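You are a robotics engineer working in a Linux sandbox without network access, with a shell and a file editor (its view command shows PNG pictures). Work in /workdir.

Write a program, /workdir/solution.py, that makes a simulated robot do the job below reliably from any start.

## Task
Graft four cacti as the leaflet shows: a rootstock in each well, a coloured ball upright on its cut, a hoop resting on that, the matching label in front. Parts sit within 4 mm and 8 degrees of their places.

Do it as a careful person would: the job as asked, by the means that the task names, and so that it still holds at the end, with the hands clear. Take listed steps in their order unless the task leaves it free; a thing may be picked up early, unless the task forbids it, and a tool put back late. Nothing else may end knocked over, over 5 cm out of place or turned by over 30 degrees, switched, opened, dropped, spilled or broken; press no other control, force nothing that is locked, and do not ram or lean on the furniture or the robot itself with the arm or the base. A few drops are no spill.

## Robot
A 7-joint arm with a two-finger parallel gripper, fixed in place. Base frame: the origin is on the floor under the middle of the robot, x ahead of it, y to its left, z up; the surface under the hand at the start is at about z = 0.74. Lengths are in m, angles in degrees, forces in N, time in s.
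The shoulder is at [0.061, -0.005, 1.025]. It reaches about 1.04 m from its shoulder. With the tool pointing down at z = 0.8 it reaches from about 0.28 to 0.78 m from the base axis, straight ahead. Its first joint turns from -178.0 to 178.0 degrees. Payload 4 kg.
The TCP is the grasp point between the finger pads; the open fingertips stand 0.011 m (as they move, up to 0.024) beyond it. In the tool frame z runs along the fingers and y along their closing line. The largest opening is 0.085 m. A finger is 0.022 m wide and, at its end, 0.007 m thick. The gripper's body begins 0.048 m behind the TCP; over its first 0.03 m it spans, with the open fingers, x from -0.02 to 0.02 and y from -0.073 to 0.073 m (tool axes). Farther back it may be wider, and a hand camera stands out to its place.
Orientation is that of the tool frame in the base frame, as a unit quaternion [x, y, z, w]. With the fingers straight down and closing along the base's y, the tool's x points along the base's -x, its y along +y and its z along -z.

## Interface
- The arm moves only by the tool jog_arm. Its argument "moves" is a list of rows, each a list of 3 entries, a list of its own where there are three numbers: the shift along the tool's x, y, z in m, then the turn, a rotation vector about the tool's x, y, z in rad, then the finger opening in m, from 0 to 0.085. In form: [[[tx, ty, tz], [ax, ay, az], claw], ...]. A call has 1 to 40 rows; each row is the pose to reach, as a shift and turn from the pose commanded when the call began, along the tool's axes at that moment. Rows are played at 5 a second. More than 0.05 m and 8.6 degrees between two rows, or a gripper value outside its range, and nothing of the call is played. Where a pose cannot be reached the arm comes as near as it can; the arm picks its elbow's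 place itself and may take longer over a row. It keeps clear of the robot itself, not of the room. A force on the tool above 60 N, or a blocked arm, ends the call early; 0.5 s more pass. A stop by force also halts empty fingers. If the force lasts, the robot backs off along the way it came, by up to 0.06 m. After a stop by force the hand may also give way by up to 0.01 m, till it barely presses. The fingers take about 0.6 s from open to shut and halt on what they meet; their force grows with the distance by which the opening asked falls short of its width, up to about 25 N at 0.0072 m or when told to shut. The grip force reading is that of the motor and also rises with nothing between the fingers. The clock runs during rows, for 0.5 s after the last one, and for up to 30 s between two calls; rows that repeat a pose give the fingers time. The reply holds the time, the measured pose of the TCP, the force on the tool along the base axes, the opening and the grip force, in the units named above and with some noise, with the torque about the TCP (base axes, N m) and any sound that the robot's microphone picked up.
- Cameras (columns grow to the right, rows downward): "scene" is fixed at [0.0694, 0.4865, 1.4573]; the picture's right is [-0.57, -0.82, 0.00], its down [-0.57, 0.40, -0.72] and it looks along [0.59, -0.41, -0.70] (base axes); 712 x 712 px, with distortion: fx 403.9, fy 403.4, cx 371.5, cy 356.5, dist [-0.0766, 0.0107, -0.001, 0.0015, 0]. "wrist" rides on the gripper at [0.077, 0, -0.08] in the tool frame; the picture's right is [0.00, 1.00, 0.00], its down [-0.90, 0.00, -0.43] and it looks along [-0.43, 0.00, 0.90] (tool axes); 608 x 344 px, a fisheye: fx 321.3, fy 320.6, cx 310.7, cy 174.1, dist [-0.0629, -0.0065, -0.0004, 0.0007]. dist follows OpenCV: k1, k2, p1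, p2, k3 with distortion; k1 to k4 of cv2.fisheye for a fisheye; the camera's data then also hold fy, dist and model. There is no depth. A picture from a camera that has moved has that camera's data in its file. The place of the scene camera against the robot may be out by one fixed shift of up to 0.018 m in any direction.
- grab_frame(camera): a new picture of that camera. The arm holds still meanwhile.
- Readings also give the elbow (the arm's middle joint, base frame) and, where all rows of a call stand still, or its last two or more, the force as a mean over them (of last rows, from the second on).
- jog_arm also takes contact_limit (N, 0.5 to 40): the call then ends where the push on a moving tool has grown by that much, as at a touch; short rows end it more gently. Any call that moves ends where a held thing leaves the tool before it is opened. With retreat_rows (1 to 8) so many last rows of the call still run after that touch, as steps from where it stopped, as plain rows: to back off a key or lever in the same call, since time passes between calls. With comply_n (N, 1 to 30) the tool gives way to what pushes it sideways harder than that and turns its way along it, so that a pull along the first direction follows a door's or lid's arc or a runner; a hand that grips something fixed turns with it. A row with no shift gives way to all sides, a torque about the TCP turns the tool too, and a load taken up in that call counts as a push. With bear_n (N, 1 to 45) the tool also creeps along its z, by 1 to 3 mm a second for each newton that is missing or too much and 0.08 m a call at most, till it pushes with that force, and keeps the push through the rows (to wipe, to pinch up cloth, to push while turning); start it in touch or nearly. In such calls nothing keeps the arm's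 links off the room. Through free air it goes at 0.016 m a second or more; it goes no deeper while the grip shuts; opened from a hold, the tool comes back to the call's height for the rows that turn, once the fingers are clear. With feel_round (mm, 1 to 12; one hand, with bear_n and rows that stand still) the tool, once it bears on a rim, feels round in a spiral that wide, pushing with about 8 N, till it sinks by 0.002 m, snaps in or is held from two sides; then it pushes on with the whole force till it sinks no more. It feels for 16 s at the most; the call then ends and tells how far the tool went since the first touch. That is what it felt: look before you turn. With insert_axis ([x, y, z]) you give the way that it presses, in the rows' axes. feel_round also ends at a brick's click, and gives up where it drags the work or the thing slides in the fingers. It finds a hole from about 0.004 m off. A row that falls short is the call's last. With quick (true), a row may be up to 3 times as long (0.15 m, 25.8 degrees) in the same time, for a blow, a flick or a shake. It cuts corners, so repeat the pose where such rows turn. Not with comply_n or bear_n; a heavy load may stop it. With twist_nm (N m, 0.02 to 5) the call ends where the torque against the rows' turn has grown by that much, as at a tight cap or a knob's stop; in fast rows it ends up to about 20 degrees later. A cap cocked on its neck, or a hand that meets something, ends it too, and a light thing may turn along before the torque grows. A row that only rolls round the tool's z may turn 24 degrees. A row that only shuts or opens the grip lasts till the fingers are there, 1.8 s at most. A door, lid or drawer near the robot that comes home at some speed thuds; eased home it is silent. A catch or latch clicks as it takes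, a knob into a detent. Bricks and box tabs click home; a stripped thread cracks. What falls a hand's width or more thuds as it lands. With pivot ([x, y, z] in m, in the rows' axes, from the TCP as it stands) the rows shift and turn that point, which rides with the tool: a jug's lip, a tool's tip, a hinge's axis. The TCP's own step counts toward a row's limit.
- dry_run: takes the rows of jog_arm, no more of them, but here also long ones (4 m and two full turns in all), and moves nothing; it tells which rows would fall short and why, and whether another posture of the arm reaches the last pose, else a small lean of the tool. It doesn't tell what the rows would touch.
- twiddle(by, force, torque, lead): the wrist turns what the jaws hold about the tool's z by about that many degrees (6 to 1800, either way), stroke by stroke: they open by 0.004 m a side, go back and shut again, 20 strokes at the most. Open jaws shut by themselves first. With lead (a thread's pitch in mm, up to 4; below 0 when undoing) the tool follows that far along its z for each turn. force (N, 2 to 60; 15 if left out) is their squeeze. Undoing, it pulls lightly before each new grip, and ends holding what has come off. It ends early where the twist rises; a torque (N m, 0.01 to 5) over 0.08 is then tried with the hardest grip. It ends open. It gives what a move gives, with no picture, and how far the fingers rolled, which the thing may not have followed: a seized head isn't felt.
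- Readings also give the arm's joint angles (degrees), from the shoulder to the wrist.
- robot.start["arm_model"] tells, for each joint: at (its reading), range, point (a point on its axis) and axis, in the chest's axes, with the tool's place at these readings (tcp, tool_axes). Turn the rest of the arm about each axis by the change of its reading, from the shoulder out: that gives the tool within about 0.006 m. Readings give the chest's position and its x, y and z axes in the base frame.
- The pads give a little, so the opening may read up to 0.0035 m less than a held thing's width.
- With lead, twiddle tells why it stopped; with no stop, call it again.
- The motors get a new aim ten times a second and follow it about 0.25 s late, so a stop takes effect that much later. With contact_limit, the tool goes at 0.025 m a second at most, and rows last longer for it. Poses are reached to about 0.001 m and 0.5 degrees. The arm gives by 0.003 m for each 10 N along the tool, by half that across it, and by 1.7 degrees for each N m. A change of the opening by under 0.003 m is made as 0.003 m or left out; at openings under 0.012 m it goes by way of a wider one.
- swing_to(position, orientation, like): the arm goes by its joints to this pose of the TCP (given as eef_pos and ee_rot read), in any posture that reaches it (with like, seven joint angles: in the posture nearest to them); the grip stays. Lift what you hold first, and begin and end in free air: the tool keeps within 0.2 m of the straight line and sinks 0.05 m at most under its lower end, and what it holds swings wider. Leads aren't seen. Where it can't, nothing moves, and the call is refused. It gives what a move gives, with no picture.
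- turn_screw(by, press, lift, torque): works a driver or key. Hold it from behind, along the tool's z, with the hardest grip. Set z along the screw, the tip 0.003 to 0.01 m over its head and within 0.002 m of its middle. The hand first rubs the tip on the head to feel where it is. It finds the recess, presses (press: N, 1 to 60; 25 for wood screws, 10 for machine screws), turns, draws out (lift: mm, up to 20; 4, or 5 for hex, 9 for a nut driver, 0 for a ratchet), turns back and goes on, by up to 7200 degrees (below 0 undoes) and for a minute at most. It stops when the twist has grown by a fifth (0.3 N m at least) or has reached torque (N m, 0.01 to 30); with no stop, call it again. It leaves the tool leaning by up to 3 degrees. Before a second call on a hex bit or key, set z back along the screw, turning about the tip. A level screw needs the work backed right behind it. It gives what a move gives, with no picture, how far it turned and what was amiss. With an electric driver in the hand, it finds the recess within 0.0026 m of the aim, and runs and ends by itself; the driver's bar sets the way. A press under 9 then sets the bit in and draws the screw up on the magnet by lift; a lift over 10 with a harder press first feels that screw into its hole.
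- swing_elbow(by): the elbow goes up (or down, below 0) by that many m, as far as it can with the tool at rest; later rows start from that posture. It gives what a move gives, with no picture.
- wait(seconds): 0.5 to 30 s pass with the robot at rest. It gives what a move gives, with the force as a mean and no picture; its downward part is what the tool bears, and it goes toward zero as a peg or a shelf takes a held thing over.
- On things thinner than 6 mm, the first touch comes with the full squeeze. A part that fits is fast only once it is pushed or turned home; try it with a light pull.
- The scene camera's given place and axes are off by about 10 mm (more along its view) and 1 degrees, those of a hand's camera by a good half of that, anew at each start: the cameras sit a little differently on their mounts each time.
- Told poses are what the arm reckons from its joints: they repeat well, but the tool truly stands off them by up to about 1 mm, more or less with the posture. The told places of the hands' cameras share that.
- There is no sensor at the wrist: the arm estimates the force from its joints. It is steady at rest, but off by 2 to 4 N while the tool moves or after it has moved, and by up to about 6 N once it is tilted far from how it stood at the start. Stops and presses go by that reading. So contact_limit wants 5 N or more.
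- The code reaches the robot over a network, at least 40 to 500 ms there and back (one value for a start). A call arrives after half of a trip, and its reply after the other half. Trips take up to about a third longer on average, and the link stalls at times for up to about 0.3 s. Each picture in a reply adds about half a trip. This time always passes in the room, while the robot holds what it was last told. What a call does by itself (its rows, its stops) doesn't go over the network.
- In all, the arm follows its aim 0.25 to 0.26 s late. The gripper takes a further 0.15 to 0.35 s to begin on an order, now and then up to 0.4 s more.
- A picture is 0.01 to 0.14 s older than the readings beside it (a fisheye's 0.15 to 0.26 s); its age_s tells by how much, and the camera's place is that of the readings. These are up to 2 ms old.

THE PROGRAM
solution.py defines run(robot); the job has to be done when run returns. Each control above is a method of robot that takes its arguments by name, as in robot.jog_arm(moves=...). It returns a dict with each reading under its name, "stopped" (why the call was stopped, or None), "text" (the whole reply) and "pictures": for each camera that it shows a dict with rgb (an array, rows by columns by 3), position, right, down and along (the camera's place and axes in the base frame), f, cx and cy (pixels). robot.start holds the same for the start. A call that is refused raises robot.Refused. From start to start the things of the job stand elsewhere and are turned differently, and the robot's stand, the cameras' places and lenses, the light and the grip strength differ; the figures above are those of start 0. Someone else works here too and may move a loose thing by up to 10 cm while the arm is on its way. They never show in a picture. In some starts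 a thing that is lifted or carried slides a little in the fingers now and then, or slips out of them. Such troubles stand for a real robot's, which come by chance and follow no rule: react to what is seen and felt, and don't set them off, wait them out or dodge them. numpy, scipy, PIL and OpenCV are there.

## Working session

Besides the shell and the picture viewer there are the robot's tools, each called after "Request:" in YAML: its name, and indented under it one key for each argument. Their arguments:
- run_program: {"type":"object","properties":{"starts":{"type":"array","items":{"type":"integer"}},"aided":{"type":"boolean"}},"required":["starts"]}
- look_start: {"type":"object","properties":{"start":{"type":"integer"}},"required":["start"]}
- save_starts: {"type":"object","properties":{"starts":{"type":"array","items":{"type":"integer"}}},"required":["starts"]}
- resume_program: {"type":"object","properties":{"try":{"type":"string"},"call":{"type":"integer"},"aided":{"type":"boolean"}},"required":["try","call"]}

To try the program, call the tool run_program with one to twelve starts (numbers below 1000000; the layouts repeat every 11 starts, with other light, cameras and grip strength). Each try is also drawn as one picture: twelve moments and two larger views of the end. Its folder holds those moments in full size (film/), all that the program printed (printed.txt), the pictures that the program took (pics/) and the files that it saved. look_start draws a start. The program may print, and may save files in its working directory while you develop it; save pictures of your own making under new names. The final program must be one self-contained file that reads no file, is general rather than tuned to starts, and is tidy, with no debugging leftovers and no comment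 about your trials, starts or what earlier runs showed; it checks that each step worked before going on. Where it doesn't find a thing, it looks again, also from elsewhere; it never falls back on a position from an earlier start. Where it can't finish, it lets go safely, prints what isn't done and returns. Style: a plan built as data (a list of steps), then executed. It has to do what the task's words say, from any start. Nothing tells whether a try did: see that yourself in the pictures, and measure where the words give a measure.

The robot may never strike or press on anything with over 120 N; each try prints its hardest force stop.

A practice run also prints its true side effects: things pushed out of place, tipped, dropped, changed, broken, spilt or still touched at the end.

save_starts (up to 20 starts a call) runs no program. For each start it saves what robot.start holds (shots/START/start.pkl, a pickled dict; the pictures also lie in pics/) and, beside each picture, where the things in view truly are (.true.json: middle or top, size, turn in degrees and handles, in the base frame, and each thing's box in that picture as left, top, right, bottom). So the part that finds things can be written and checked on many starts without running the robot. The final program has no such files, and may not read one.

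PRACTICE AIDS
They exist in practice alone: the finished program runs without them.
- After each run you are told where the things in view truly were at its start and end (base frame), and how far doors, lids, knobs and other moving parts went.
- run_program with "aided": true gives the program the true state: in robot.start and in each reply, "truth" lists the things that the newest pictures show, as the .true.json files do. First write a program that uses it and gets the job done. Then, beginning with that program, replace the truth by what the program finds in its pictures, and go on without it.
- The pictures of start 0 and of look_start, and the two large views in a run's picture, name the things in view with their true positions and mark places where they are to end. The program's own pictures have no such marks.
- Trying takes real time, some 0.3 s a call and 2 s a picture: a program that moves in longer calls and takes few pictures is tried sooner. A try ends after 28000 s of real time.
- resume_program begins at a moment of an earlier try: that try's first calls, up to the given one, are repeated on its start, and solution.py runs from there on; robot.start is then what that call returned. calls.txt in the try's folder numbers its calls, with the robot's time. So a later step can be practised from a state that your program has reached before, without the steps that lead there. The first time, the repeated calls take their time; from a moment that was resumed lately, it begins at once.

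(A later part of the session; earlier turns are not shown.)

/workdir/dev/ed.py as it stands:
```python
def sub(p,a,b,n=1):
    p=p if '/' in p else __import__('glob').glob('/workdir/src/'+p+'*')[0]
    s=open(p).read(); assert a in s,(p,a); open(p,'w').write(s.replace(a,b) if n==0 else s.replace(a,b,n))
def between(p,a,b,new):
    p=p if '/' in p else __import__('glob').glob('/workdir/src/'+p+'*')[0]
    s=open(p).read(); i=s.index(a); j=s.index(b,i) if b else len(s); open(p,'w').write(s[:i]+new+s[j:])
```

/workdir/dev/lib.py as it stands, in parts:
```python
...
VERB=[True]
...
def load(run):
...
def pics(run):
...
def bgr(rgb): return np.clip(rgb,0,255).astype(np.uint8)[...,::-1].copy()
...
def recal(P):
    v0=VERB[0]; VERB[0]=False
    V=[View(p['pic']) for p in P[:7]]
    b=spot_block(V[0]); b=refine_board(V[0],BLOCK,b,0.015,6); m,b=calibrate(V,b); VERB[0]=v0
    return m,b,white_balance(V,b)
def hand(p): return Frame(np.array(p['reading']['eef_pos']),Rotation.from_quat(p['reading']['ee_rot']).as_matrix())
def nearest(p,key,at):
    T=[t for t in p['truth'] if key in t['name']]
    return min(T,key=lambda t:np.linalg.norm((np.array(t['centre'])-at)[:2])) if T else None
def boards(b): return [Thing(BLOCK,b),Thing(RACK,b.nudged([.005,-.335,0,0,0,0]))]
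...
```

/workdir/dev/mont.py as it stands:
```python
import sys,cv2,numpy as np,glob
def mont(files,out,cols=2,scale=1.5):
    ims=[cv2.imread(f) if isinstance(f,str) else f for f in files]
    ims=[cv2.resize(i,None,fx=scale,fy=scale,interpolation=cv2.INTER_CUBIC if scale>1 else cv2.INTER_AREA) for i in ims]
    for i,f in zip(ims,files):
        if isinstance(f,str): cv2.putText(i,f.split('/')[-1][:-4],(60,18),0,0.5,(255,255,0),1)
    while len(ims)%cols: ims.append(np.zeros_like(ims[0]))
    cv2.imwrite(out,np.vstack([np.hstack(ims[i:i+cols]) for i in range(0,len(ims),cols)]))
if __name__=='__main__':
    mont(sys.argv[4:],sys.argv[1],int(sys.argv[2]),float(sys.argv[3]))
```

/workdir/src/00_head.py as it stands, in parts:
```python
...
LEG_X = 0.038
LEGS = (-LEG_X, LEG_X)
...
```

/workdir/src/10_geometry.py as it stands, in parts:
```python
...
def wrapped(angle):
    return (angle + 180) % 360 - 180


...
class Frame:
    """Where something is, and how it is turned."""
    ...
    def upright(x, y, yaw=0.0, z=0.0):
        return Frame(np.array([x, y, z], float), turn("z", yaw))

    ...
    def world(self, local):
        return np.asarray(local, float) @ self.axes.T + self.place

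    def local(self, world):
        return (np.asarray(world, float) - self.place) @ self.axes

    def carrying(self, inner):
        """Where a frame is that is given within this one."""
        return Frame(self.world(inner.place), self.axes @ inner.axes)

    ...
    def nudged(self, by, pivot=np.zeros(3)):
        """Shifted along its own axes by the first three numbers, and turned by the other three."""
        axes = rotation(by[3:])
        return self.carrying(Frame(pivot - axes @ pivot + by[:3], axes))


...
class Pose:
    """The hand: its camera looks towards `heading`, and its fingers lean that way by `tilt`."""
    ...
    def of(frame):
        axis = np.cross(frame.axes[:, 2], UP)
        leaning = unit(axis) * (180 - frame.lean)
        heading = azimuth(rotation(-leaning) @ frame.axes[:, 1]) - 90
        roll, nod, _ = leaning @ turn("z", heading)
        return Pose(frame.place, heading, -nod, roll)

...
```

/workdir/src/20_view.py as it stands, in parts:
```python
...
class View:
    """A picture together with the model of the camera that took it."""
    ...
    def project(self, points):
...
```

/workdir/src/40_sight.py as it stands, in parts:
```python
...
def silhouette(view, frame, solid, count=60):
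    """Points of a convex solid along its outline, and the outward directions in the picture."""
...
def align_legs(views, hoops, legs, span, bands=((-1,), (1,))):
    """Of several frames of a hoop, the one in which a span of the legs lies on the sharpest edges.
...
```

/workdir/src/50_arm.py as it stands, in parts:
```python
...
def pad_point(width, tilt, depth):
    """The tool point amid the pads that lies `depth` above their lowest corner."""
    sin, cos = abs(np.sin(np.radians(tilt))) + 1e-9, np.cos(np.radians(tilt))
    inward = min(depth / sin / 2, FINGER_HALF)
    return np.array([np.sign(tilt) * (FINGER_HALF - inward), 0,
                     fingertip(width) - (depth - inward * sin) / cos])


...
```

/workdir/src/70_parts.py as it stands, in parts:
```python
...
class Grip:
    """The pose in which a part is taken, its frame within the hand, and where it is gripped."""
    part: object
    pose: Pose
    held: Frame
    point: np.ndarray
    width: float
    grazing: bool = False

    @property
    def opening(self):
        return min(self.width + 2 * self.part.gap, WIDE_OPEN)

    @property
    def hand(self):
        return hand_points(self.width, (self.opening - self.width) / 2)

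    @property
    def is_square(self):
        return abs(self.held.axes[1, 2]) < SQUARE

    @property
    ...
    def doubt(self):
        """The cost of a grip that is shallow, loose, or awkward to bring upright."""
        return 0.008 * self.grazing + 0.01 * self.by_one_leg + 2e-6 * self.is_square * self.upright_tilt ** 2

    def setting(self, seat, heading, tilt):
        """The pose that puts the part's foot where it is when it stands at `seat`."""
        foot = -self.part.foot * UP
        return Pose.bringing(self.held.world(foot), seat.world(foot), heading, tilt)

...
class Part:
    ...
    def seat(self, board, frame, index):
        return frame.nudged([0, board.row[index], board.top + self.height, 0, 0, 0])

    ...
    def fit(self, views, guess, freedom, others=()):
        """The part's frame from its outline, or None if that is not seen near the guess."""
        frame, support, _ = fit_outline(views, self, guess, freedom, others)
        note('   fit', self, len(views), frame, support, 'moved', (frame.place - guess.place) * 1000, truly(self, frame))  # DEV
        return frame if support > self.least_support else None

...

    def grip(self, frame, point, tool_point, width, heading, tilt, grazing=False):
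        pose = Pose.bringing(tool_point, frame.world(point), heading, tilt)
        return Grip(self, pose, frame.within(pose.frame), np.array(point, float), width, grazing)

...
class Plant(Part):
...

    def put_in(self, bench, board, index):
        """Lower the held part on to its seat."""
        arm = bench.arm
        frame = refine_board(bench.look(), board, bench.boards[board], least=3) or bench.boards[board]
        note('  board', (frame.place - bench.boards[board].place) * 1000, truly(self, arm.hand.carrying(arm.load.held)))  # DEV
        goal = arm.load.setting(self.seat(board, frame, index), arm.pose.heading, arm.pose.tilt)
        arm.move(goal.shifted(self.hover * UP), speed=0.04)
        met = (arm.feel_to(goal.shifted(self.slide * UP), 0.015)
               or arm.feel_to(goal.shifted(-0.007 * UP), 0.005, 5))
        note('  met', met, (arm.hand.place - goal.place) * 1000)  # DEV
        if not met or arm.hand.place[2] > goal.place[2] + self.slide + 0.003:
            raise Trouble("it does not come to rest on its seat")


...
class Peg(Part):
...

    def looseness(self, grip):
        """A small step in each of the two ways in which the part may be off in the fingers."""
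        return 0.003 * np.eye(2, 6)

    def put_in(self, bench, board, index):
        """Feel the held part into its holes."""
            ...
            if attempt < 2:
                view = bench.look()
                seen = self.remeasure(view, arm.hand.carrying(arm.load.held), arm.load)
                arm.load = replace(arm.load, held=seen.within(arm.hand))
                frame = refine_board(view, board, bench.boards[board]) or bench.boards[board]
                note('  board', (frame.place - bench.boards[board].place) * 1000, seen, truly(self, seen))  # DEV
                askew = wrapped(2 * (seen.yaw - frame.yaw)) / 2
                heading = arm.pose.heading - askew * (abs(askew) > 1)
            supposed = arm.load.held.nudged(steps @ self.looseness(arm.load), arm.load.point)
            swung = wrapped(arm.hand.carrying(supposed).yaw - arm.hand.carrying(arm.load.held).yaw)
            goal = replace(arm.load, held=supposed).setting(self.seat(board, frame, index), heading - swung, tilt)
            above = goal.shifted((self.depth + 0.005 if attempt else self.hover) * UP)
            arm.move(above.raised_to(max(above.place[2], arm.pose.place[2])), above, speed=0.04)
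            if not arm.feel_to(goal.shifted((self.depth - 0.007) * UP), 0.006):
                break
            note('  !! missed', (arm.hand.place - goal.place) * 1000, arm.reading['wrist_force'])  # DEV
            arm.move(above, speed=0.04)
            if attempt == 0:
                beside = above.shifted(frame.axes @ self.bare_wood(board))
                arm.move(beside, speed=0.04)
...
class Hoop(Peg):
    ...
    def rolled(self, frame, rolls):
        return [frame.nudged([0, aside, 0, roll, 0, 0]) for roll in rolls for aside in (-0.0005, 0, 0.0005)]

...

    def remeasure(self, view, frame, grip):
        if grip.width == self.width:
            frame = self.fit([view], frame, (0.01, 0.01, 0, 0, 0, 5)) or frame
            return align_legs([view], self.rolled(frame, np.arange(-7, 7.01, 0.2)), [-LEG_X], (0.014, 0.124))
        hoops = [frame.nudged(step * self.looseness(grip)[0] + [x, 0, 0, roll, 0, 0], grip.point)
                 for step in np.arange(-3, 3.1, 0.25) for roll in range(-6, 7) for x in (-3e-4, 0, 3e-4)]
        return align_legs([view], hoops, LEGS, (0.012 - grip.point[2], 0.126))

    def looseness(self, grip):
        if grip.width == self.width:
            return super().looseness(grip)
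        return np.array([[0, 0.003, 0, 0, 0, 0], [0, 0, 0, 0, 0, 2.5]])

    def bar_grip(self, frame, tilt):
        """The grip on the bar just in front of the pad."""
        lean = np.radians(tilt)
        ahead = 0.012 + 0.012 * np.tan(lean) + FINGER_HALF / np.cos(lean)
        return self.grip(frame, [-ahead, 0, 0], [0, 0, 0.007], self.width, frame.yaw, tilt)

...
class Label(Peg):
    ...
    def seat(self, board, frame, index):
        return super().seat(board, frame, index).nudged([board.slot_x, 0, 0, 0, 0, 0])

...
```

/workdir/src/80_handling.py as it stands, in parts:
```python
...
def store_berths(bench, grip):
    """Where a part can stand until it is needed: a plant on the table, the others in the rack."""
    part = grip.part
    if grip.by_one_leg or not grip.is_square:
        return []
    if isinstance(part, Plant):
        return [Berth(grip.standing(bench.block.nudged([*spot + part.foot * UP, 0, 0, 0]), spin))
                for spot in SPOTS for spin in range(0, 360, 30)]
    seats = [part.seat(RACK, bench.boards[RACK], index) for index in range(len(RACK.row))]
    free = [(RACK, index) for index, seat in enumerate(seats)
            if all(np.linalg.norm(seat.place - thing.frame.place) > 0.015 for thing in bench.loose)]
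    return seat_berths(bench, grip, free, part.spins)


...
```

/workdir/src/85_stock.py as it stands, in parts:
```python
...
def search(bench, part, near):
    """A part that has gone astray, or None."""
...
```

View /workdir/v/m1.png

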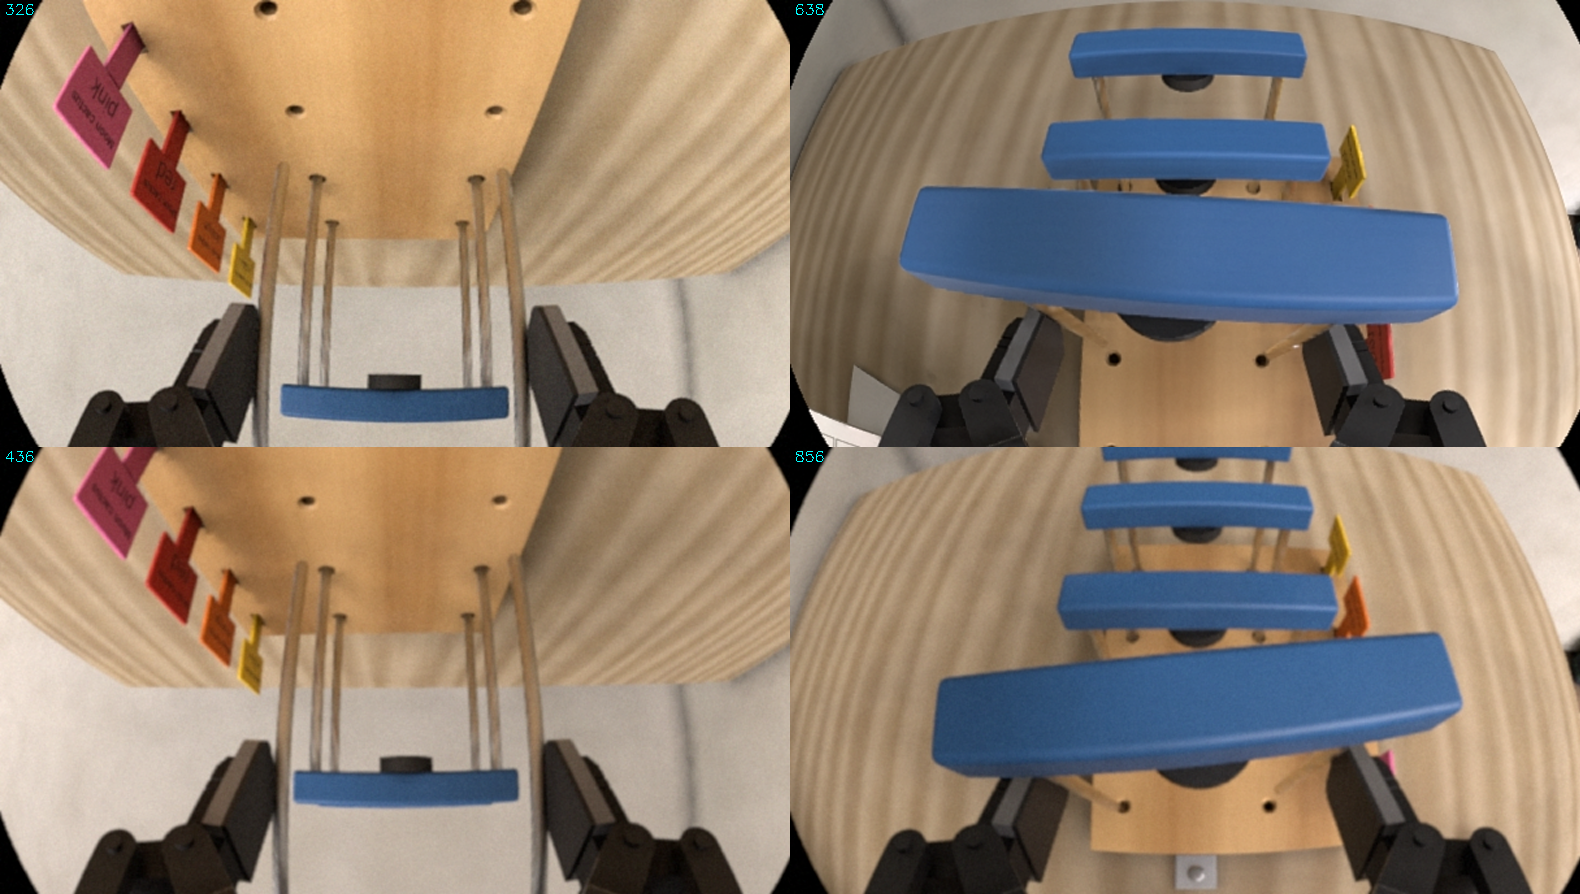

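```bash
cd /workdir && export OMP_NUM_THREADS=1 && python3 - <<'E'
exec(open('dev/ed.py').read())
between('70','''    def remeasure(self, view, frame, grip):
        if grip.width == self.width:''','''    def bar_grip(''','''    def can_stand(self, grip):
        """Held by its legs, a hoop shifts in the fingers, so the camera has to see its bar."""
        x, _, z = grip.point
        return grip.is_square and (z > -0.01 or (x == 0 and grip.upright_tilt < 0))

    def remeasure(self, view, frame, grip):
        legs, sway = ([-LEG_X], 7) if grip.width == self.width else (LEGS, 12)
        frame = self.fit([view], frame, (0.01, 0.01, 0, 0, 0, 5)) or frame
        return align_legs([view], self.rolled(frame, np.arange(-sway, sway, 0.2)), legs, (0.014, 0.124))

''')
between('70','''    def looseness(self, grip):
        """A small''','''    def put_in(self, bench, board, index):
        """Feel''','')
sub('70','''            supposed = arm.load.held.nudged(steps @ self.looseness(arm.load), arm.load.point)
            swung = wrapped(arm.hand.carrying(supposed).yaw - arm.hand.carrying(arm.load.held).yaw)
            goal = replace(arm.load, held=supposed).setting(self.seat(board, frame, index), heading - swung, tilt)
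''','''            seat = self.seat(board, frame, index).nudged([*0.003 * np.array(steps), 0, 0, 0, 0])
            goal = arm.load.setting(seat, heading, tilt)
''')
sub('70','''    def grip(self, frame, point, tool_point''','''    def can_stand(self, grip):
        """Can the part be stood up from this grip?"""
        return grip.is_square

    def grip(self, frame, point, tool_point''')
sub('70','''    @property
    def by_one_leg(self):
        return self.point[0] in LEGS

''','')
sub('70','''        return 0.008 * self.grazing + 0.01 * self.by_one_leg + 2e-6 * self.is_square * self.upright_tilt ** 2''','''        return (0.008 * self.grazing + 0.01 * (self.point[0] in LEGS)
                + 2e-6 * self.is_square * self.upright_tilt ** 2)''')
sub('70','shallow, loose,','shallow, by one leg,')
sub('80','if grip.by_one_leg or not grip.is_square:','if not part.can_stand(grip):')
E
cat > dev/tmp.py <<'E'
exec(open('/workdir/dev/lib.py').read()); VERB[0]=True
import re
ims=[]
for run,ns in (('022_start103',(856,863,935,1089,1096)),('022_start106',(638,645))):
    txt=open('/workdir/runs/%s/out.txt'%run).read(); L,P=pics(run); m,b,bal=recal(P)
    for n in ns:
        p=[p for p in P if p['i']==n][0]; v=View(p['pic'],m,bal,boards(b)); h=hand(p); po=Pose.of(h)
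        z=float(re.search(r'pic %d\]\n  board .*?F\(\S+ \S+ (\S+)'%n,txt).group(1))
        gp=h.world(pad_point(.08,40,.0088)); f=Frame.upright(*gp[:2],b.yaw,z)
        class G: width=.08
        g=Hoop().remeasure(v,f,G); t=nearest(p,'hoop',f.place)
        print(run,n,g,(g.local(t['centre'])*1000).round(1),t['yaw'],t['tilt'])
        im=bgr(v.rgb)
        for s in Hoop.shape.solids:
            for q in v.project(g.world(silhouette(v,g,s)[0])): cv2.circle(im,tuple(np.round(q).astype(int)),0,(0,255,0),-1)
        ims.append(cv2.resize(im[120:320,70:550],None,fx=1.5,fy=1.5))
mont(ims[:6],'/workdir/v/m1.png',2,1)
E
time python3 dev/tmp.py
```

```text
   fit hoop 1 F(0.6447 -0.2442 0.9245 y13.4 l0.0) 0.6428571428571429 moved [-0.3844 -0.2983  0.    ] 
022_start103 856 F(0.6446 -0.2437 0.9245 y13.4 l0.8) [  0.1  -0.4 -62.5] 13.0 1
   fit hoop 1 F(0.6436 -0.2401 0.9240 y13.3 l0.0) 0.5892857142857143 moved [-0.3692 -1.0467  0.    ] 
022_start103 863 F(0.6434 -0.2396 0.9240 y13.3 l0.4) [  0.5  -0.1 -61. ] 13.0 1
   fit hoop 1 F(0.6459 -0.2574 0.9259 y12.9 l0.0) 0.5263157894736842 moved [ 1.0294 -9.5848  0.    ] 
022_start103 935 F(0.6458 -0.2569 0.9259 y12.9 l10.0) [  1.7  -0.1 -62.8] 13.0 10
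   fit hoop 1 F(0.6450 -0.2465 0.9257 y4.2 l0.0) 0.5892857142857143 moved [ 0.0256 -1.8702  0.    ] 
022_start103 1089 F(0.6449 -0.2460 0.9257 y4.2 l1.2) [  0.    0.3 -61.7] 4.0 2
   fit hoop 1 F(0.6442 -0.2448 0.9259 y4.8 l0.0) 0.6071428571428571 moved [ 0.1655 -1.9275  0.    ] 
022_start103 1096 F(0.6442 -0.2453 0.9259 y4.8 l0.4) [ -0.3  -0.3 -60.9] 4.0 3
   fit hoop 1 F(0.6580 -0.3146 0.9260 y1.0 l0.0) 0.625 moved [ 0.1239 -1.2255  0.    ] 
022_start106 638 F(0.6580 -0.3141 0.9260 y1.0 l0.4) [ -0.    0.5 -63. ] 1.0 1
   fit hoop 1 F(0.6567 -0.3159 0.9249 y0.9 l0.0) 0.6785714285714286 moved [-0.0563 -1.6759  0.    ] 
022_start106 645 F(0.6567 -0.3154 0.9249 y0.9 l0.2) [  0.4   0.2 -61.9] 1.0 1
real	0m5.866s
user	0m5.912s
sys	0m0.384s
```

View /workdir/v/m1.png

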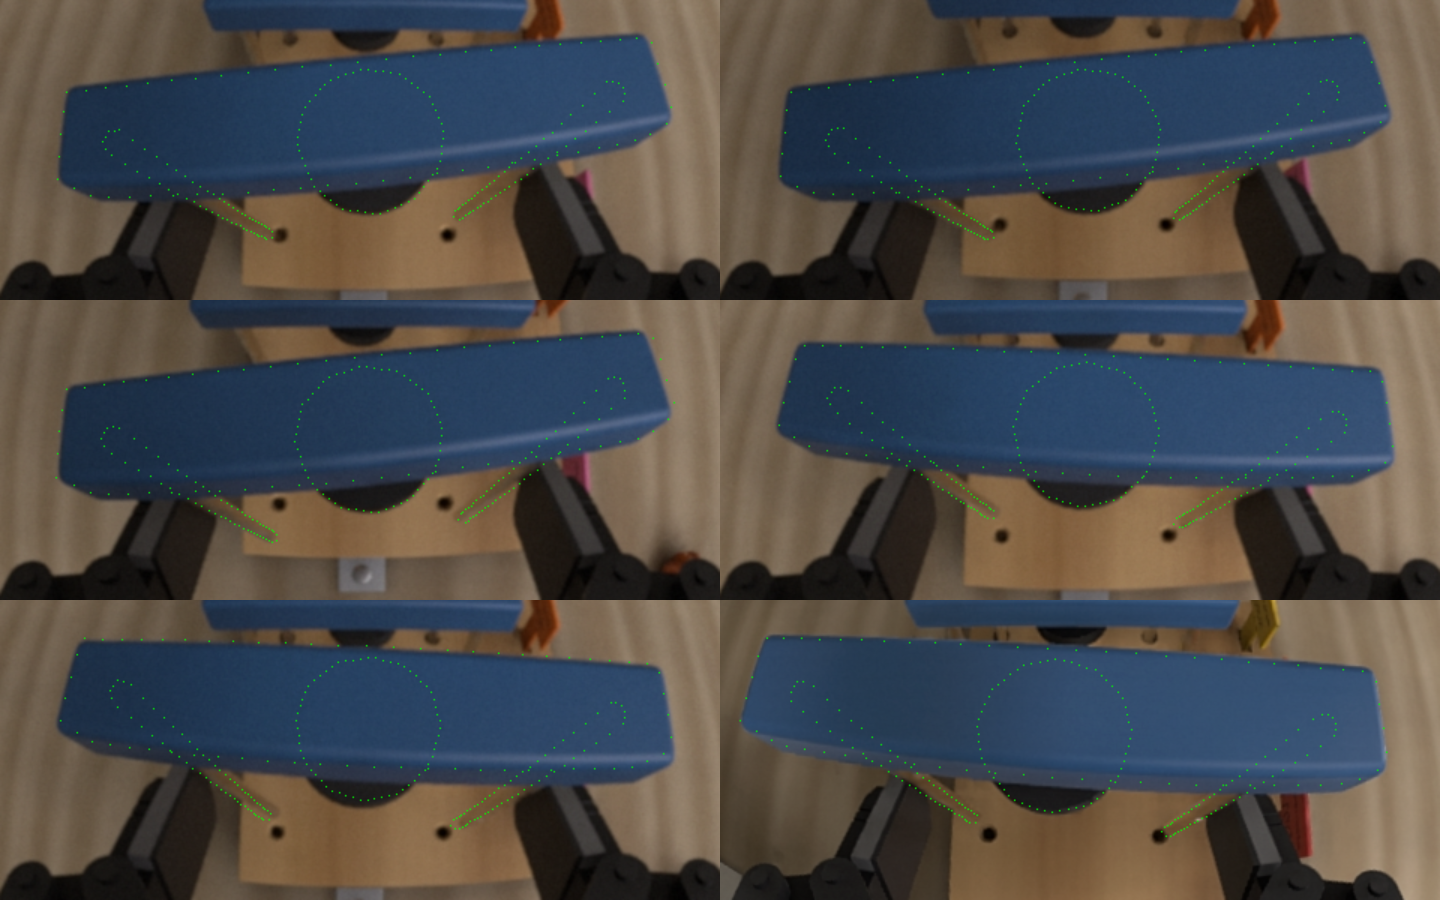

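```bash
cd /workdir && grep -E "^==|relocate|TROUBLE|DROP|examined|missing|no way|cramped|  miss |thud|\[call" runs/022_start103/out.txt | awk '/the hoop at well 2/{f=1} f' | sed 's/  */ /g' | cut -c1-210
```

```text
== the hoop at well 2
 no way hoop F(0.4658 -0.1502 0.7510 y-20.2 l90.0) 281
 relocate hoop F(0.6513 -0.2943 0.8740 y7.3 l0.0) P(0.6250 -0.2977 0.8809 h7.3 t10.0) 0.016 berths P(0.5755 0.0492 0.8869 h7.3 t10.0) (1,)
 [call 281] None stopped in row 7: the held thing left the tool; the commanded pose is now the measured one
 TROUBLE it slipped out of the fingers
== the hoop at well 2
 no way hoop F(0.4658 -0.1502 0.7510 y-20.2 l90.0) 281
 relocate hoop F(0.6513 -0.2943 0.8740 y7.3 l0.0) P(0.6250 -0.2977 0.8809 h7.3 t10.0) 0.016 berths P(0.5755 0.0492 0.8869 h7.3 t10.0) (1,)
 !! DROP hoop 36 F(0.5780 0.0294 0.9389 y-172.7 l170.0)
 TROUBLE it slipped out of the fingers
 !! missing hoop
 examined hoop [ 0.667 -0.005 0.77 ] F(0.5967 0.0122 0.9061 y-172.7 l0.7) TRUE-est [ 0. 0.5 -0.1] yaw 7.0 tilt 0
== the hoop at well 2
 relocate hoop F(0.4658 -0.1502 0.7510 y-20.2 l90.0) P(0.4438 -0.2099 0.7591 h249.8 t40.0) 0.08 store_berths P(0.6499 -0.2861 0.8104 h97.0 t-50.0) (1,)
 [call 331] None stopped in row 9: the held thing left the tool; the commanded pose is now the measured one
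 TROUBLE it slipped out of the fingers
 !! missing hoop
 examined hoop [ 0.45 -0.156 0.77 ] F(0.4642 -0.1591 0.7510 y-24.3 l90.0) TRUE-est [-0.7 -0.4 0. ] yaw -24.0 tilt 90
 !! missing hoop
 examined hoop [0.67 0.016 0.77 ] F(0.5964 0.0108 0.9041 y-174.2 l97.8) TRUE-est [ 6.7 -59.9 -68.5] yaw 7.0 tilt 0
== the hoop at well 3
 relocate hoop F(0.5964 0.0108 0.9041 y-174.2 l97.8) P(0.5901 0.0741 0.9186 h95.7 t50.0) 0.08 store_berths P(0.6502 -0.2886 0.8090 h98.0 t-47.8) (1,)
 TROUBLE the fingers did not close on it
 !! missing hoop
 examined hoop [ 0.672 -0.013 0.77 ] F(0.5967 0.0116 0.9063 y-172.9 l0.6) TRUE-est [ 0.2 -0.2 -0.3] yaw 7.0 tilt 0
== the hoop at well 3
 relocate hoop F(0.4642 -0.1591 0.7510 y-24.3 l90.0) P(0.4441 -0.2034 0.7591 h65.7 t-45.0) 0.08 store_berths P(0.6502 -0.2860 0.8253 h277.3 t45.0) (1,)
 TROUBLE it does not find its holes
 !! missing hoop
 examined hoop [ 0.723 -0.346 0.77 ] None F(0.6642 -0.3982 0.8740 y-172.6 l1.9)
 examined hoop [ 0.659 -0.43 0.77 ] None F(0.6644 -0.3980 0.8735 y-173.1 l18.5)
 examined hoop [ 0.711 -0.424 0.77 ] None F(0.6645 -0.3974 0.8736 y-172.9 l4.8)
 examined hoop [0.67 0.015 0.77 ] F(0.5966 0.0121 0.9062 y-172.7 l10.2) TRUE-est [-0.8 10.8 -1.2] yaw 7.0 tilt 0
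== the hoop at well 3
 relocate hoop F(0.5966 0.0121 0.9062 y-172.7 l10.2) P(0.5978 0.0016 0.8618 h276.3 t-20.0) 0.08 store_berths P(0.6446 -0.2418 0.8284 h96.4 t-30.2) (0,)
 miss [ 0.004 -0. -0.015] [ 0.142 -0.017 -0.139] P(0.5978 0.0016 0.9058 h276.3 t-20.0) 295.2024 [-19.3, 42.1, -15.8, 73.4, -9.4, 70.7, 106.9]
 TROUBLE a pose is out of reach
 miss [-0.004 0. 0.015] [-0.125 0.092 0.22 ] P(0.5997 -0.0150 0.9634 h276.5 t-20.0) 293.546 [-20.6, 41.0, -16.0, 70.2, -9.4, 75.2, 107.0]
 !! cramped [-20.6, 41.0, -16.0, 70.2, -9.4, 75.2, 107.0]
 !! missing hoop
 examined hoop [ 0.623 -0.067 0.77 ] F(0.6079 -0.0643 0.7913 y179.0 l82.5) TRUE-est [-0.3 -0.1 0.8] yaw -1.0 tilt 86
 !! missing orange ball
 examined orange ball [ 0.672 -0.169 0.751] F(0.6736 -0.1684 0.7562 y-46.5 l174.6) TRUE-est [-1.8 1.3 -1.2] yaw -86.0 tilt 180
== the orange ball at well 4
 relocate hoop F(0.6079 -0.0643 0.7913 y179.0 l82.5) P(0.5715 0.0046 0.8030 h88.7 t-10.0) 0.004 lying_berths P(0.4565 -0.0119 0.7715 h273.5 t-2.5) ()
 !! missing hoop
 examined hoop [0.4 0.046 0.77 ] F(0.4156 0.0519 0.7510 y-176.7 l90.0) TRUE-est [-0.2 -1. 0. ] yaw -177.0 tilt 90
== the orange ball at well 4
 relocate orange ball F(0.6736 -0.1684 0.7562 y-46.5 l174.6) P(0.6736 -0.1684 0.7745 h109.8 t0.0) 0.03 open_berths P(0.4436 -0.2097 0.7738 h109.8 t0.0) ()
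 !! missing orange ball
 examined orange ball [ 0.443 -0.207 0.751] F(0.4431 -0.2092 0.7539 y178.8 l170.9) TRUE-est [-0.2 2.5 1.1] yaw -85.0 tilt 180
== the orange ball at well 4
 relocate orange ball F(0.4431 -0.2092 0.7539 y178.8 l170.9) P(0.4481 -0.2184 0.7689 h118.8 t35.0) 0.03 lying_berths P(0.4384 -0.2243 0.7673 h249.7 t-47.9) ()
 !! missing orange ball
 examined orange ball [ 0.442 -0.215 0.77 ] F(0.4431 -0.2145 0.7547 y-21.7 l89.5) TRUE-est [-0.8 -0.4 0.3] yaw -22.0 tilt 89
== the orange ball at well 4
 relocate orange ball F(0.4431 -0.2145 0.7547 y-21.7 l89.5) P(0.4470 -0.2047 0.7697 h248.4 t35.0) 0.03 store_berths P(0.4454 -0.1948 0.7616 h83.7 t-54.5) ()
 !! missing orange ball
 examined orange ball [ 0.444 -0.209 0.751] F(0.4441 -0.2098 0.7513 y66.5 l0.8) TRUE-est [-0.1 -0.2 -0.3] yaw 112.0 tilt 0
== the orange ball at well 4
 relocate hoop F(0.4156 0.0519 0.7510 y-176.7 l90.0) P(0.4184 0.0034 0.7591 h273.3 t40.0) 0.08 store_berths P(0.6439 -0.2364 0.8254 h97.3 t-50.0) (0,)
 TROUBLE it does not find its holes
 [call 1013] thud None
 !! missing hoop
 examined hoop [ 0.738 -0.225 0.77 ] F(0.7469 -0.2307 0.7510 y-34.1 l90.0) TRUE-est [0.3 0.4 0. ] yaw -34.0 tilt 90
== the orange ball at well 4
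 relocate hoop F(0.7469 -0.2307 0.7510 y-34.1 l90.0) P(0.7823 -0.1785 0.7588 h-124.1 t-30.0) 0.08 lying_berths P(0.4438 -0.2097 0.7588 h69.7 t-30.0) ()
 !! missing hoop
 examined hoop [ 0.476 -0.158 0.77 ] F(0.4657 -0.1508 0.7510 y-20.2 l90.0) TRUE-est [-0.4 0. 0. ] yaw 160.0 tilt 90
== the orange ball at well 4
 relocate hoop F(0.4657 -0.1508 0.7510 y-20.2 l90.0) P(0.4490 -0.1965 0.7591 h249.8 t40.0) 0.08 store_berths P(0.6439 -0.2364 0.8254 h97.3 t-50.0) (0,)
== the hoop at well 1
 relocate hoop F(0.6449 -0.2444 0.8740 y7.3 l0.0) P(0.6186 -0.2478 0.8809 h7.3 t10.0) 0.016 berths P(0.5653 0.1285 0.8869 h7.3 t10.0) (0,)
== the hoop at well 2
 relocate hoop F(0.6513 -0.2940 0.8740 y7.3 l0.0) P(0.6250 -0.2974 0.8809 h7.3 t10.0) 0.016 berths P(0.5755 0.0492 0.8869 h7.3 t10.0) (1,)
 [call 1154] None stopped in row 5: the held thing left the tool; the commanded pose is now the measured one
 TROUBLE it slipped out of the fingers
== the hoop at well 2
 relocate hoop F(0.6513 -0.2940 0.8740 y7.3 l0.0) P(0.6250 -0.2974 0.8809 h7.3 t10.0) 0.016 berths P(0.5755 0.0492 0.8869 h7.3 t10.0) (1,)
== the hoop at well 3
 relocate hoop F(0.6576 -0.3436 0.8740 y7.3 l0.0) P(0.6313 -0.3470 0.8809 h7.3 t10.0) 0.016 berths P(0.5856 -0.0302 0.8869 h7.3 t10.0) (2,)
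== the red label at well 1
 relocate red label F(0.5620 -0.3055 0.8020 y7.3 l0.0) P(0.5594 -0.2857 0.8171 h-82.7 t19.0) 0.002 berths P(0.5236 0.1433 0.8231 h-82.7 t19.0) (0,)
== the yellow label at well 2
 relocate yellow label F(0.5747 -0.4047 0.8020 y7.3 l0.0) P(0.5722 -0.3849 0.8171 h-82.7 t19.0) 0.002 berths P(0.5338 0.0640 0.8231 h-82.7 t19.0) (1,)
== the pink label at well 3
 relocate pink label F(0.5556 -0.2559 0.8020 y7.3 l0.0) P(0.5531 -0.2361 0.8171 h-82.7 t19.0) 0.002 berths P(0.5439 -0.0154 0.8231 h-82.7 t19.0) (2,)
```

```bash
cd /workdir && cat > dev/track.py <<'E'
# track.py run well : true pot/ball offsets from the well's centre (block frame) whenever they change
import sys,pickle,re,numpy as np
d='/workdir/runs/'+sys.argv[1]; w=int(sys.argv[2])-1
m=re.search(r'calib .* F\((\S+) (\S+) \S+ y(\S+)',open(d+'/out.txt').read()); x,y,a=map(float,m.groups()); c,s=np.cos(np.radians(a)),np.sin(np.radians(a))
py=.12-.08*w; g=np.array([x-s*py,y+c*py]); last={}; i=-1
with open(d+'/log.pkl','rb') as f:
    try:
        while True:
            n,kw,r=pickle.load(f); i+=1
            for t in r.get('truth') or []:
                o=np.array(t['centre'][:2])-g
                if np.linalg.norm(o)<.02:
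                    v=(tuple(t['centre']),t['tilt'])
                    if last.get(t['name'])!=v: last[t['name']]=v; print(i,t['name'][-9:],(np.array([c*o[0]+s*o[1],-s*o[0]+c*o[1]])*1000).round(1),t['centre'][2],t['tilt'])
    except EOFError: pass
E
python3 dev/track.py 022_start108 4; awk '/the orange ball at well 4/{f=1} /hoop at well 1/{f=0} f' runs/022_start108/out.txt | grep -v -E "fit (rootstock|red|yellow|pink)" | sed 's/  */ /g' | cut -c1-200 | head -50
```

```text
34 rootstock [0.1 0.8] 0.841 0
42 rootstock [1.1 1. ] 0.795 0
218 rootstock [2.2 0.2] 0.795 0
218 ctus ball [0.1 0.8] 0.856 65
331 ctus ball [-0.7 -0.3] 0.871 0
340 rootstock [ 2.4 -0.8] 0.795 0
340 ctus ball [-0.7 -0.3] 0.853 0
550 ctus ball [-1.1  1.6] 0.853 0
956 ctus ball [-1.2  2.6] 0.853 0
1019 ting hoop [-1.7 -0.5] 0.87 0
1028 ting hoop [ 0.3 -0.1] 0.818 0
== the orange ball at well 4
 relocate orange ball F(0.4481 0.1077 0.7510 y0.0 l0.0) P(0.4481 0.1077 0.7657 h110.0 t0.0) 0.03 berths P(0.5628 -0.2398 0.8657 h429.8 t-0.0) (3,)
 [pic 211]
 fit orange ball 1 F(0.4477 0.1076 0.7510 y0.0 l0.0) 0.85 moved [-0.417 -0.112 0. ] TRUE-est [0.3 0.4 0. ] yaw -133.0 tilt 0
 shows 0.9167
 width 0.0299 16.1 [-1.0, 0.5, 0.3]
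 [pic 215]
 fit orange ball 1 F(0.4475 0.1072 0.7510 y0.0 l0.0) 0.65 moved [-0.181 -0.391 0. ] TRUE-est [-0.5 0.8 0. ] yaw -132.0 tilt 0
 carry lift 0.013 P(0.4477 0.1076 0.7787 h110.0 t0.0) P(0.5628 -0.2398 0.8787 h429.8 t-0.0)
 [pic 218]
 board [-0.548 -0.304 0. ] TRUE-est [ 0.6 0.4 -9.7] yaw 180.0 tilt 65
 met True [ 0.555 -0.637 12.8 ]
 TROUBLE it does not come to rest on its seat
 carry lift 0.013 P(0.5627 -0.2408 0.8918 h69.5 t0.1) P(0.4324 0.1087 0.8918 h99.8 t-0.0)
 down [ 0.254 0.388 12.6 ]
 [pic 228]
 [pic 230]
 [pic 232]
 rack F(0.0043 -0.3359 0.0000 y0.0 l0.0)
 fit hoop 1 F(0.5415 -0.3819 0.8747 y-10.2 l0.0) 0.8246 moved [-0.579 -2.662 0.668] TRUE-est [ 0.5 0.9 -0.7] yaw -10.0 tilt 2
 fit hoop 1 F(0.5319 -0.4313 0.8750 y-10.2 l0.0) 0.9167 moved [-1.299 -2.825 1.042] TRUE-est [ 1.1 1.3 -1. ] yaw -10.0 tilt 2
 fit hoop 1 F(0.5221 -0.4797 0.8762 y-10.2 l0.0) 0.9 moved [-2.258 -1.983 2.219] TRUE-est [ 1.9 0.7 -2.2] yaw -10.0 tilt 2
 fit hoop 1 F(0.5143 -0.5290 0.8755 y-10.2 l0.0) 0.9474 moved [-1.166 -2.106 1.478] TRUE-est [ 0.7 1. -1.5] yaw -10.0 tilt 2
 fit orange label 1 F(0.4359 -0.4612 0.8031 y-10.2 l0.0) 0.8831 moved [0.178 0.582 1.078] TRUE-est [ 0.1 0.2 -1.1] yaw -100.0 tilt 0
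 !! missing orange ball
 [pic 234]
 [pic 237]
 [pic 240]
 [pic 244]
 [pic 249]
 [pic 254]
 fits [(F(0.4304 0.1132 0.7556 y-33.2 l110.3), np.float64(0.88), np.int64(264)), (F(0.4304 0.1132 0.7556 y-62.2 l110.3), np.float64(0.88), np.int64(264)), (F(0.4304 0.1132 0.7556 y-179.9 l110.3), np.f
 fit orange ball 5 F(0.4305 0.1131 0.7557 y-28.8 l110.7) 0.9033 moved [ 0.088 -0.058 0.081] TRUE-est [ 0.6 -0.7 1. ] yaw -144.0 tilt 52
 [pic 257]
 [pic 260]
 [pic 263]
 [pic 266]
 examined orange ball [0.431 0.114 0.751] F(0.4313 0.1149 0.7542 y148.8 l50.8) TRUE-est [0.3 0.6 0.5] yaw -144.0 tilt 52
== the orange ball at well 4
 relocate orange ball F(0.4313 0.1149 0.7542 y148.8 l50.8) P(0.4325 0.1103 0.7719 h103.8 t15.0) 0.03 store_berths P(0.4292 0.1190 0.7658 h107.5 t-35.8) ()
 [pic 269]
 shows 0.9833
 width 0.0296 16.7 [-1.4, 0.8, 1.0]
 carry lift 0.013 P(0.4325 0.1103 0.7849 h103.8 t15.0) P(0.4292 0.1190 0.7849 h107.5 t-35.8)
 down [-0.023 -0.075 1.655]
 [pic 282]
 [pic 284]
 [pic 286]
 rack F(0.0043 -0.3359 0.0000 y0.0 l0.0)
 fit hoop 1 F(0.5415 -0.3817 0.8747 y-10.2 l0.0) 0.8246 moved [-0.544 -2.413 0.685] TRUE-est [ 0.5 0.7 -0.7] yaw -10.0 tilt 2
```

```bash
cd /workdir && python3 - <<'E'
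import glob,re,numpy as np
rows=[]
for d in sorted(glob.glob('runs/01[1-9]_*')+glob.glob('runs/02*')):
    try: t=open(d+'/out.txt').read()
    except: continue
    for chunk in t.split('\n== ')[1:]:
        head=chunk.split('\n')[0]
        m=re.search(r'board .*TRUE-est \[(.*?)\] yaw \S+ tilt (\d+)\n(?:.*\n)*?  met (\w+) \[(.*?)\]',chunk)
        r=re.search(r'relocate (\w+ ball|rootstock)',chunk)
        if m and r:
            dz=float(m.group(4).split()[-1]); rows.append((r.group(1)[-4:],dz))
            if dz>2 or int(m.group(2))>3: print(d[5:],head,re.sub(' +',' ',m.group(1)),'tilt',m.group(2),'met',dz)
for k in ('ball','tock'):
    v=np.array([dz for n,dz in rows if n==k]); print(k,len(v),np.percentile(v,[0,5,50,90,95]))
E
cat runs/022_start108/printed.txt | head -5; ls runs/022_start108
```

```text
016_start110 the pink ball at well 3 -0.7 -0.1 0.2 tilt 180 met 0.101
016_start112 the rootstock at well 2 -0.4 -0.3 2.4 tilt 7 met -0.1
019_start9 the rootstock at well 3 0.2 1. 0.5 tilt 5 met 0.699
022_start103 the orange ball at well 4  0.4 -1.1 -7.4 tilt 1 met 8.0
022_start108 the orange ball at well 4  0.6 0.4 -9.7 tilt 65 met 12.8
ball 107 [-1.601e+00 -3.714e-01  1.000e-03  2.998e-01  4.343e-01]
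tock 108 [-3.08300e+00 -1.85485e+00  2.50000e-03  3.00300e-01  4.02650e-01]
Trouble with the rootstock at well 3: it is no longer there.
Trouble with the orange ball at well 4: it does not come to rest on its seat.
Trouble with the hoop at well 1: it slipped out of the fingers.
Trouble with the hoop at well 1: it slipped out of the fingers.
Trouble with the hoop at well 1: it slipped out of the fingers.
calls.txt
film
film.png
log.pkl
moves.txt
out.txt
pics
printed.txt
solution.py
```

```bash
cd /workdir && cat > dev/tmp.py <<'E'
import sys,glob,pickle,re,numpy as np
def job(d):
    T=[]
    with open(d+'/log.pkl','rb') as f:
        try:
            while True:
                n,kw,r=pickle.load(f)
                if r.get('truth'): T.append(r['truth'])
        except EOFError: pass
    txt=open(d+'/out.txt').read()
    m=re.search(r'calib .* F\((\S+) (\S+) \S+ y(\S+)',txt)
    if not m: return []
    x,y,a=map(float,m.groups()); c,s=np.cos(np.radians(a)),np.sin(np.radians(a)); R=np.array([[c,-s],[s,c]])
    things=[t for tt in T[-3:] for t in tt]; out=[]
    for w in range(4):
        g=np.array([x,y])+R@[0,.12-.08*w]; r=[]
        for nm in ('root','ball','hoop'):
            o=min([(np.array(t['centre'][:2])-g)@R for t in things if nm in t['name']] or [np.ones(2)],key=np.linalg.norm); r+=list(o*1000)
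        if max(map(abs,r))<10: out.append(r)
    return out
R=np.array(sum(map(job,sorted(glob.glob('runs/01[6-9]_*')+glob.glob('runs/02*'))),[]))
print(len(R),R.mean(0).round(2),R.std(0).round(2))
for n,v in (('pot',R[:,:2]),('ball',R[:,2:4]),('hoop',R[:,4:]),('ball-pot',R[:,2:4]-R[:,:2]),('hoop-ball',R[:,4:]-R[:,2:4])): print(n,np.sort(np.linalg.norm(v,axis=1))[[len(v)//2,-6,-5,-4,-3,-2,-1]].round(1))
E=[]
for d in glob.glob('runs/02*'):
    for m in re.finditer(r'fit rootstock 2 F.*moved \[(.*?)\] TRUE-est \[(.*?)\]',open(d+'/out.txt').read()): E.append([*map(float,m.group(1).split()),*map(float,m.group(2).split())])
E=np.array(E); E=E[abs(E).max(1)<6]; print(len(E),E.mean(0).round(2),E.std(0).round(2))
E
python3 dev/tmp.py
```

```text
64 [ 0.19  0.22  0.1  -0.31  0.21 -0.6 ] [0.76 0.86 0.64 0.72 0.52 0.71]
pot [1.  1.9 1.9 2.  2.4 2.5 2.6]
ball [0.8 1.8 1.9 2.  2.  2.5 2.9]
hoop [1.  1.5 1.8 1.9 2.  2.1 2.4]
ball-pot [1.  2.2 2.2 2.2 2.2 3.2 5. ]
hoop-ball [1.  2.  2.  2.2 2.2 2.2 3.2]
944 [-0.29  0.41 -1.01  0.6   0.06  1.01] [0.75 0.77 0.55 0.73 0.54 0.55]
```

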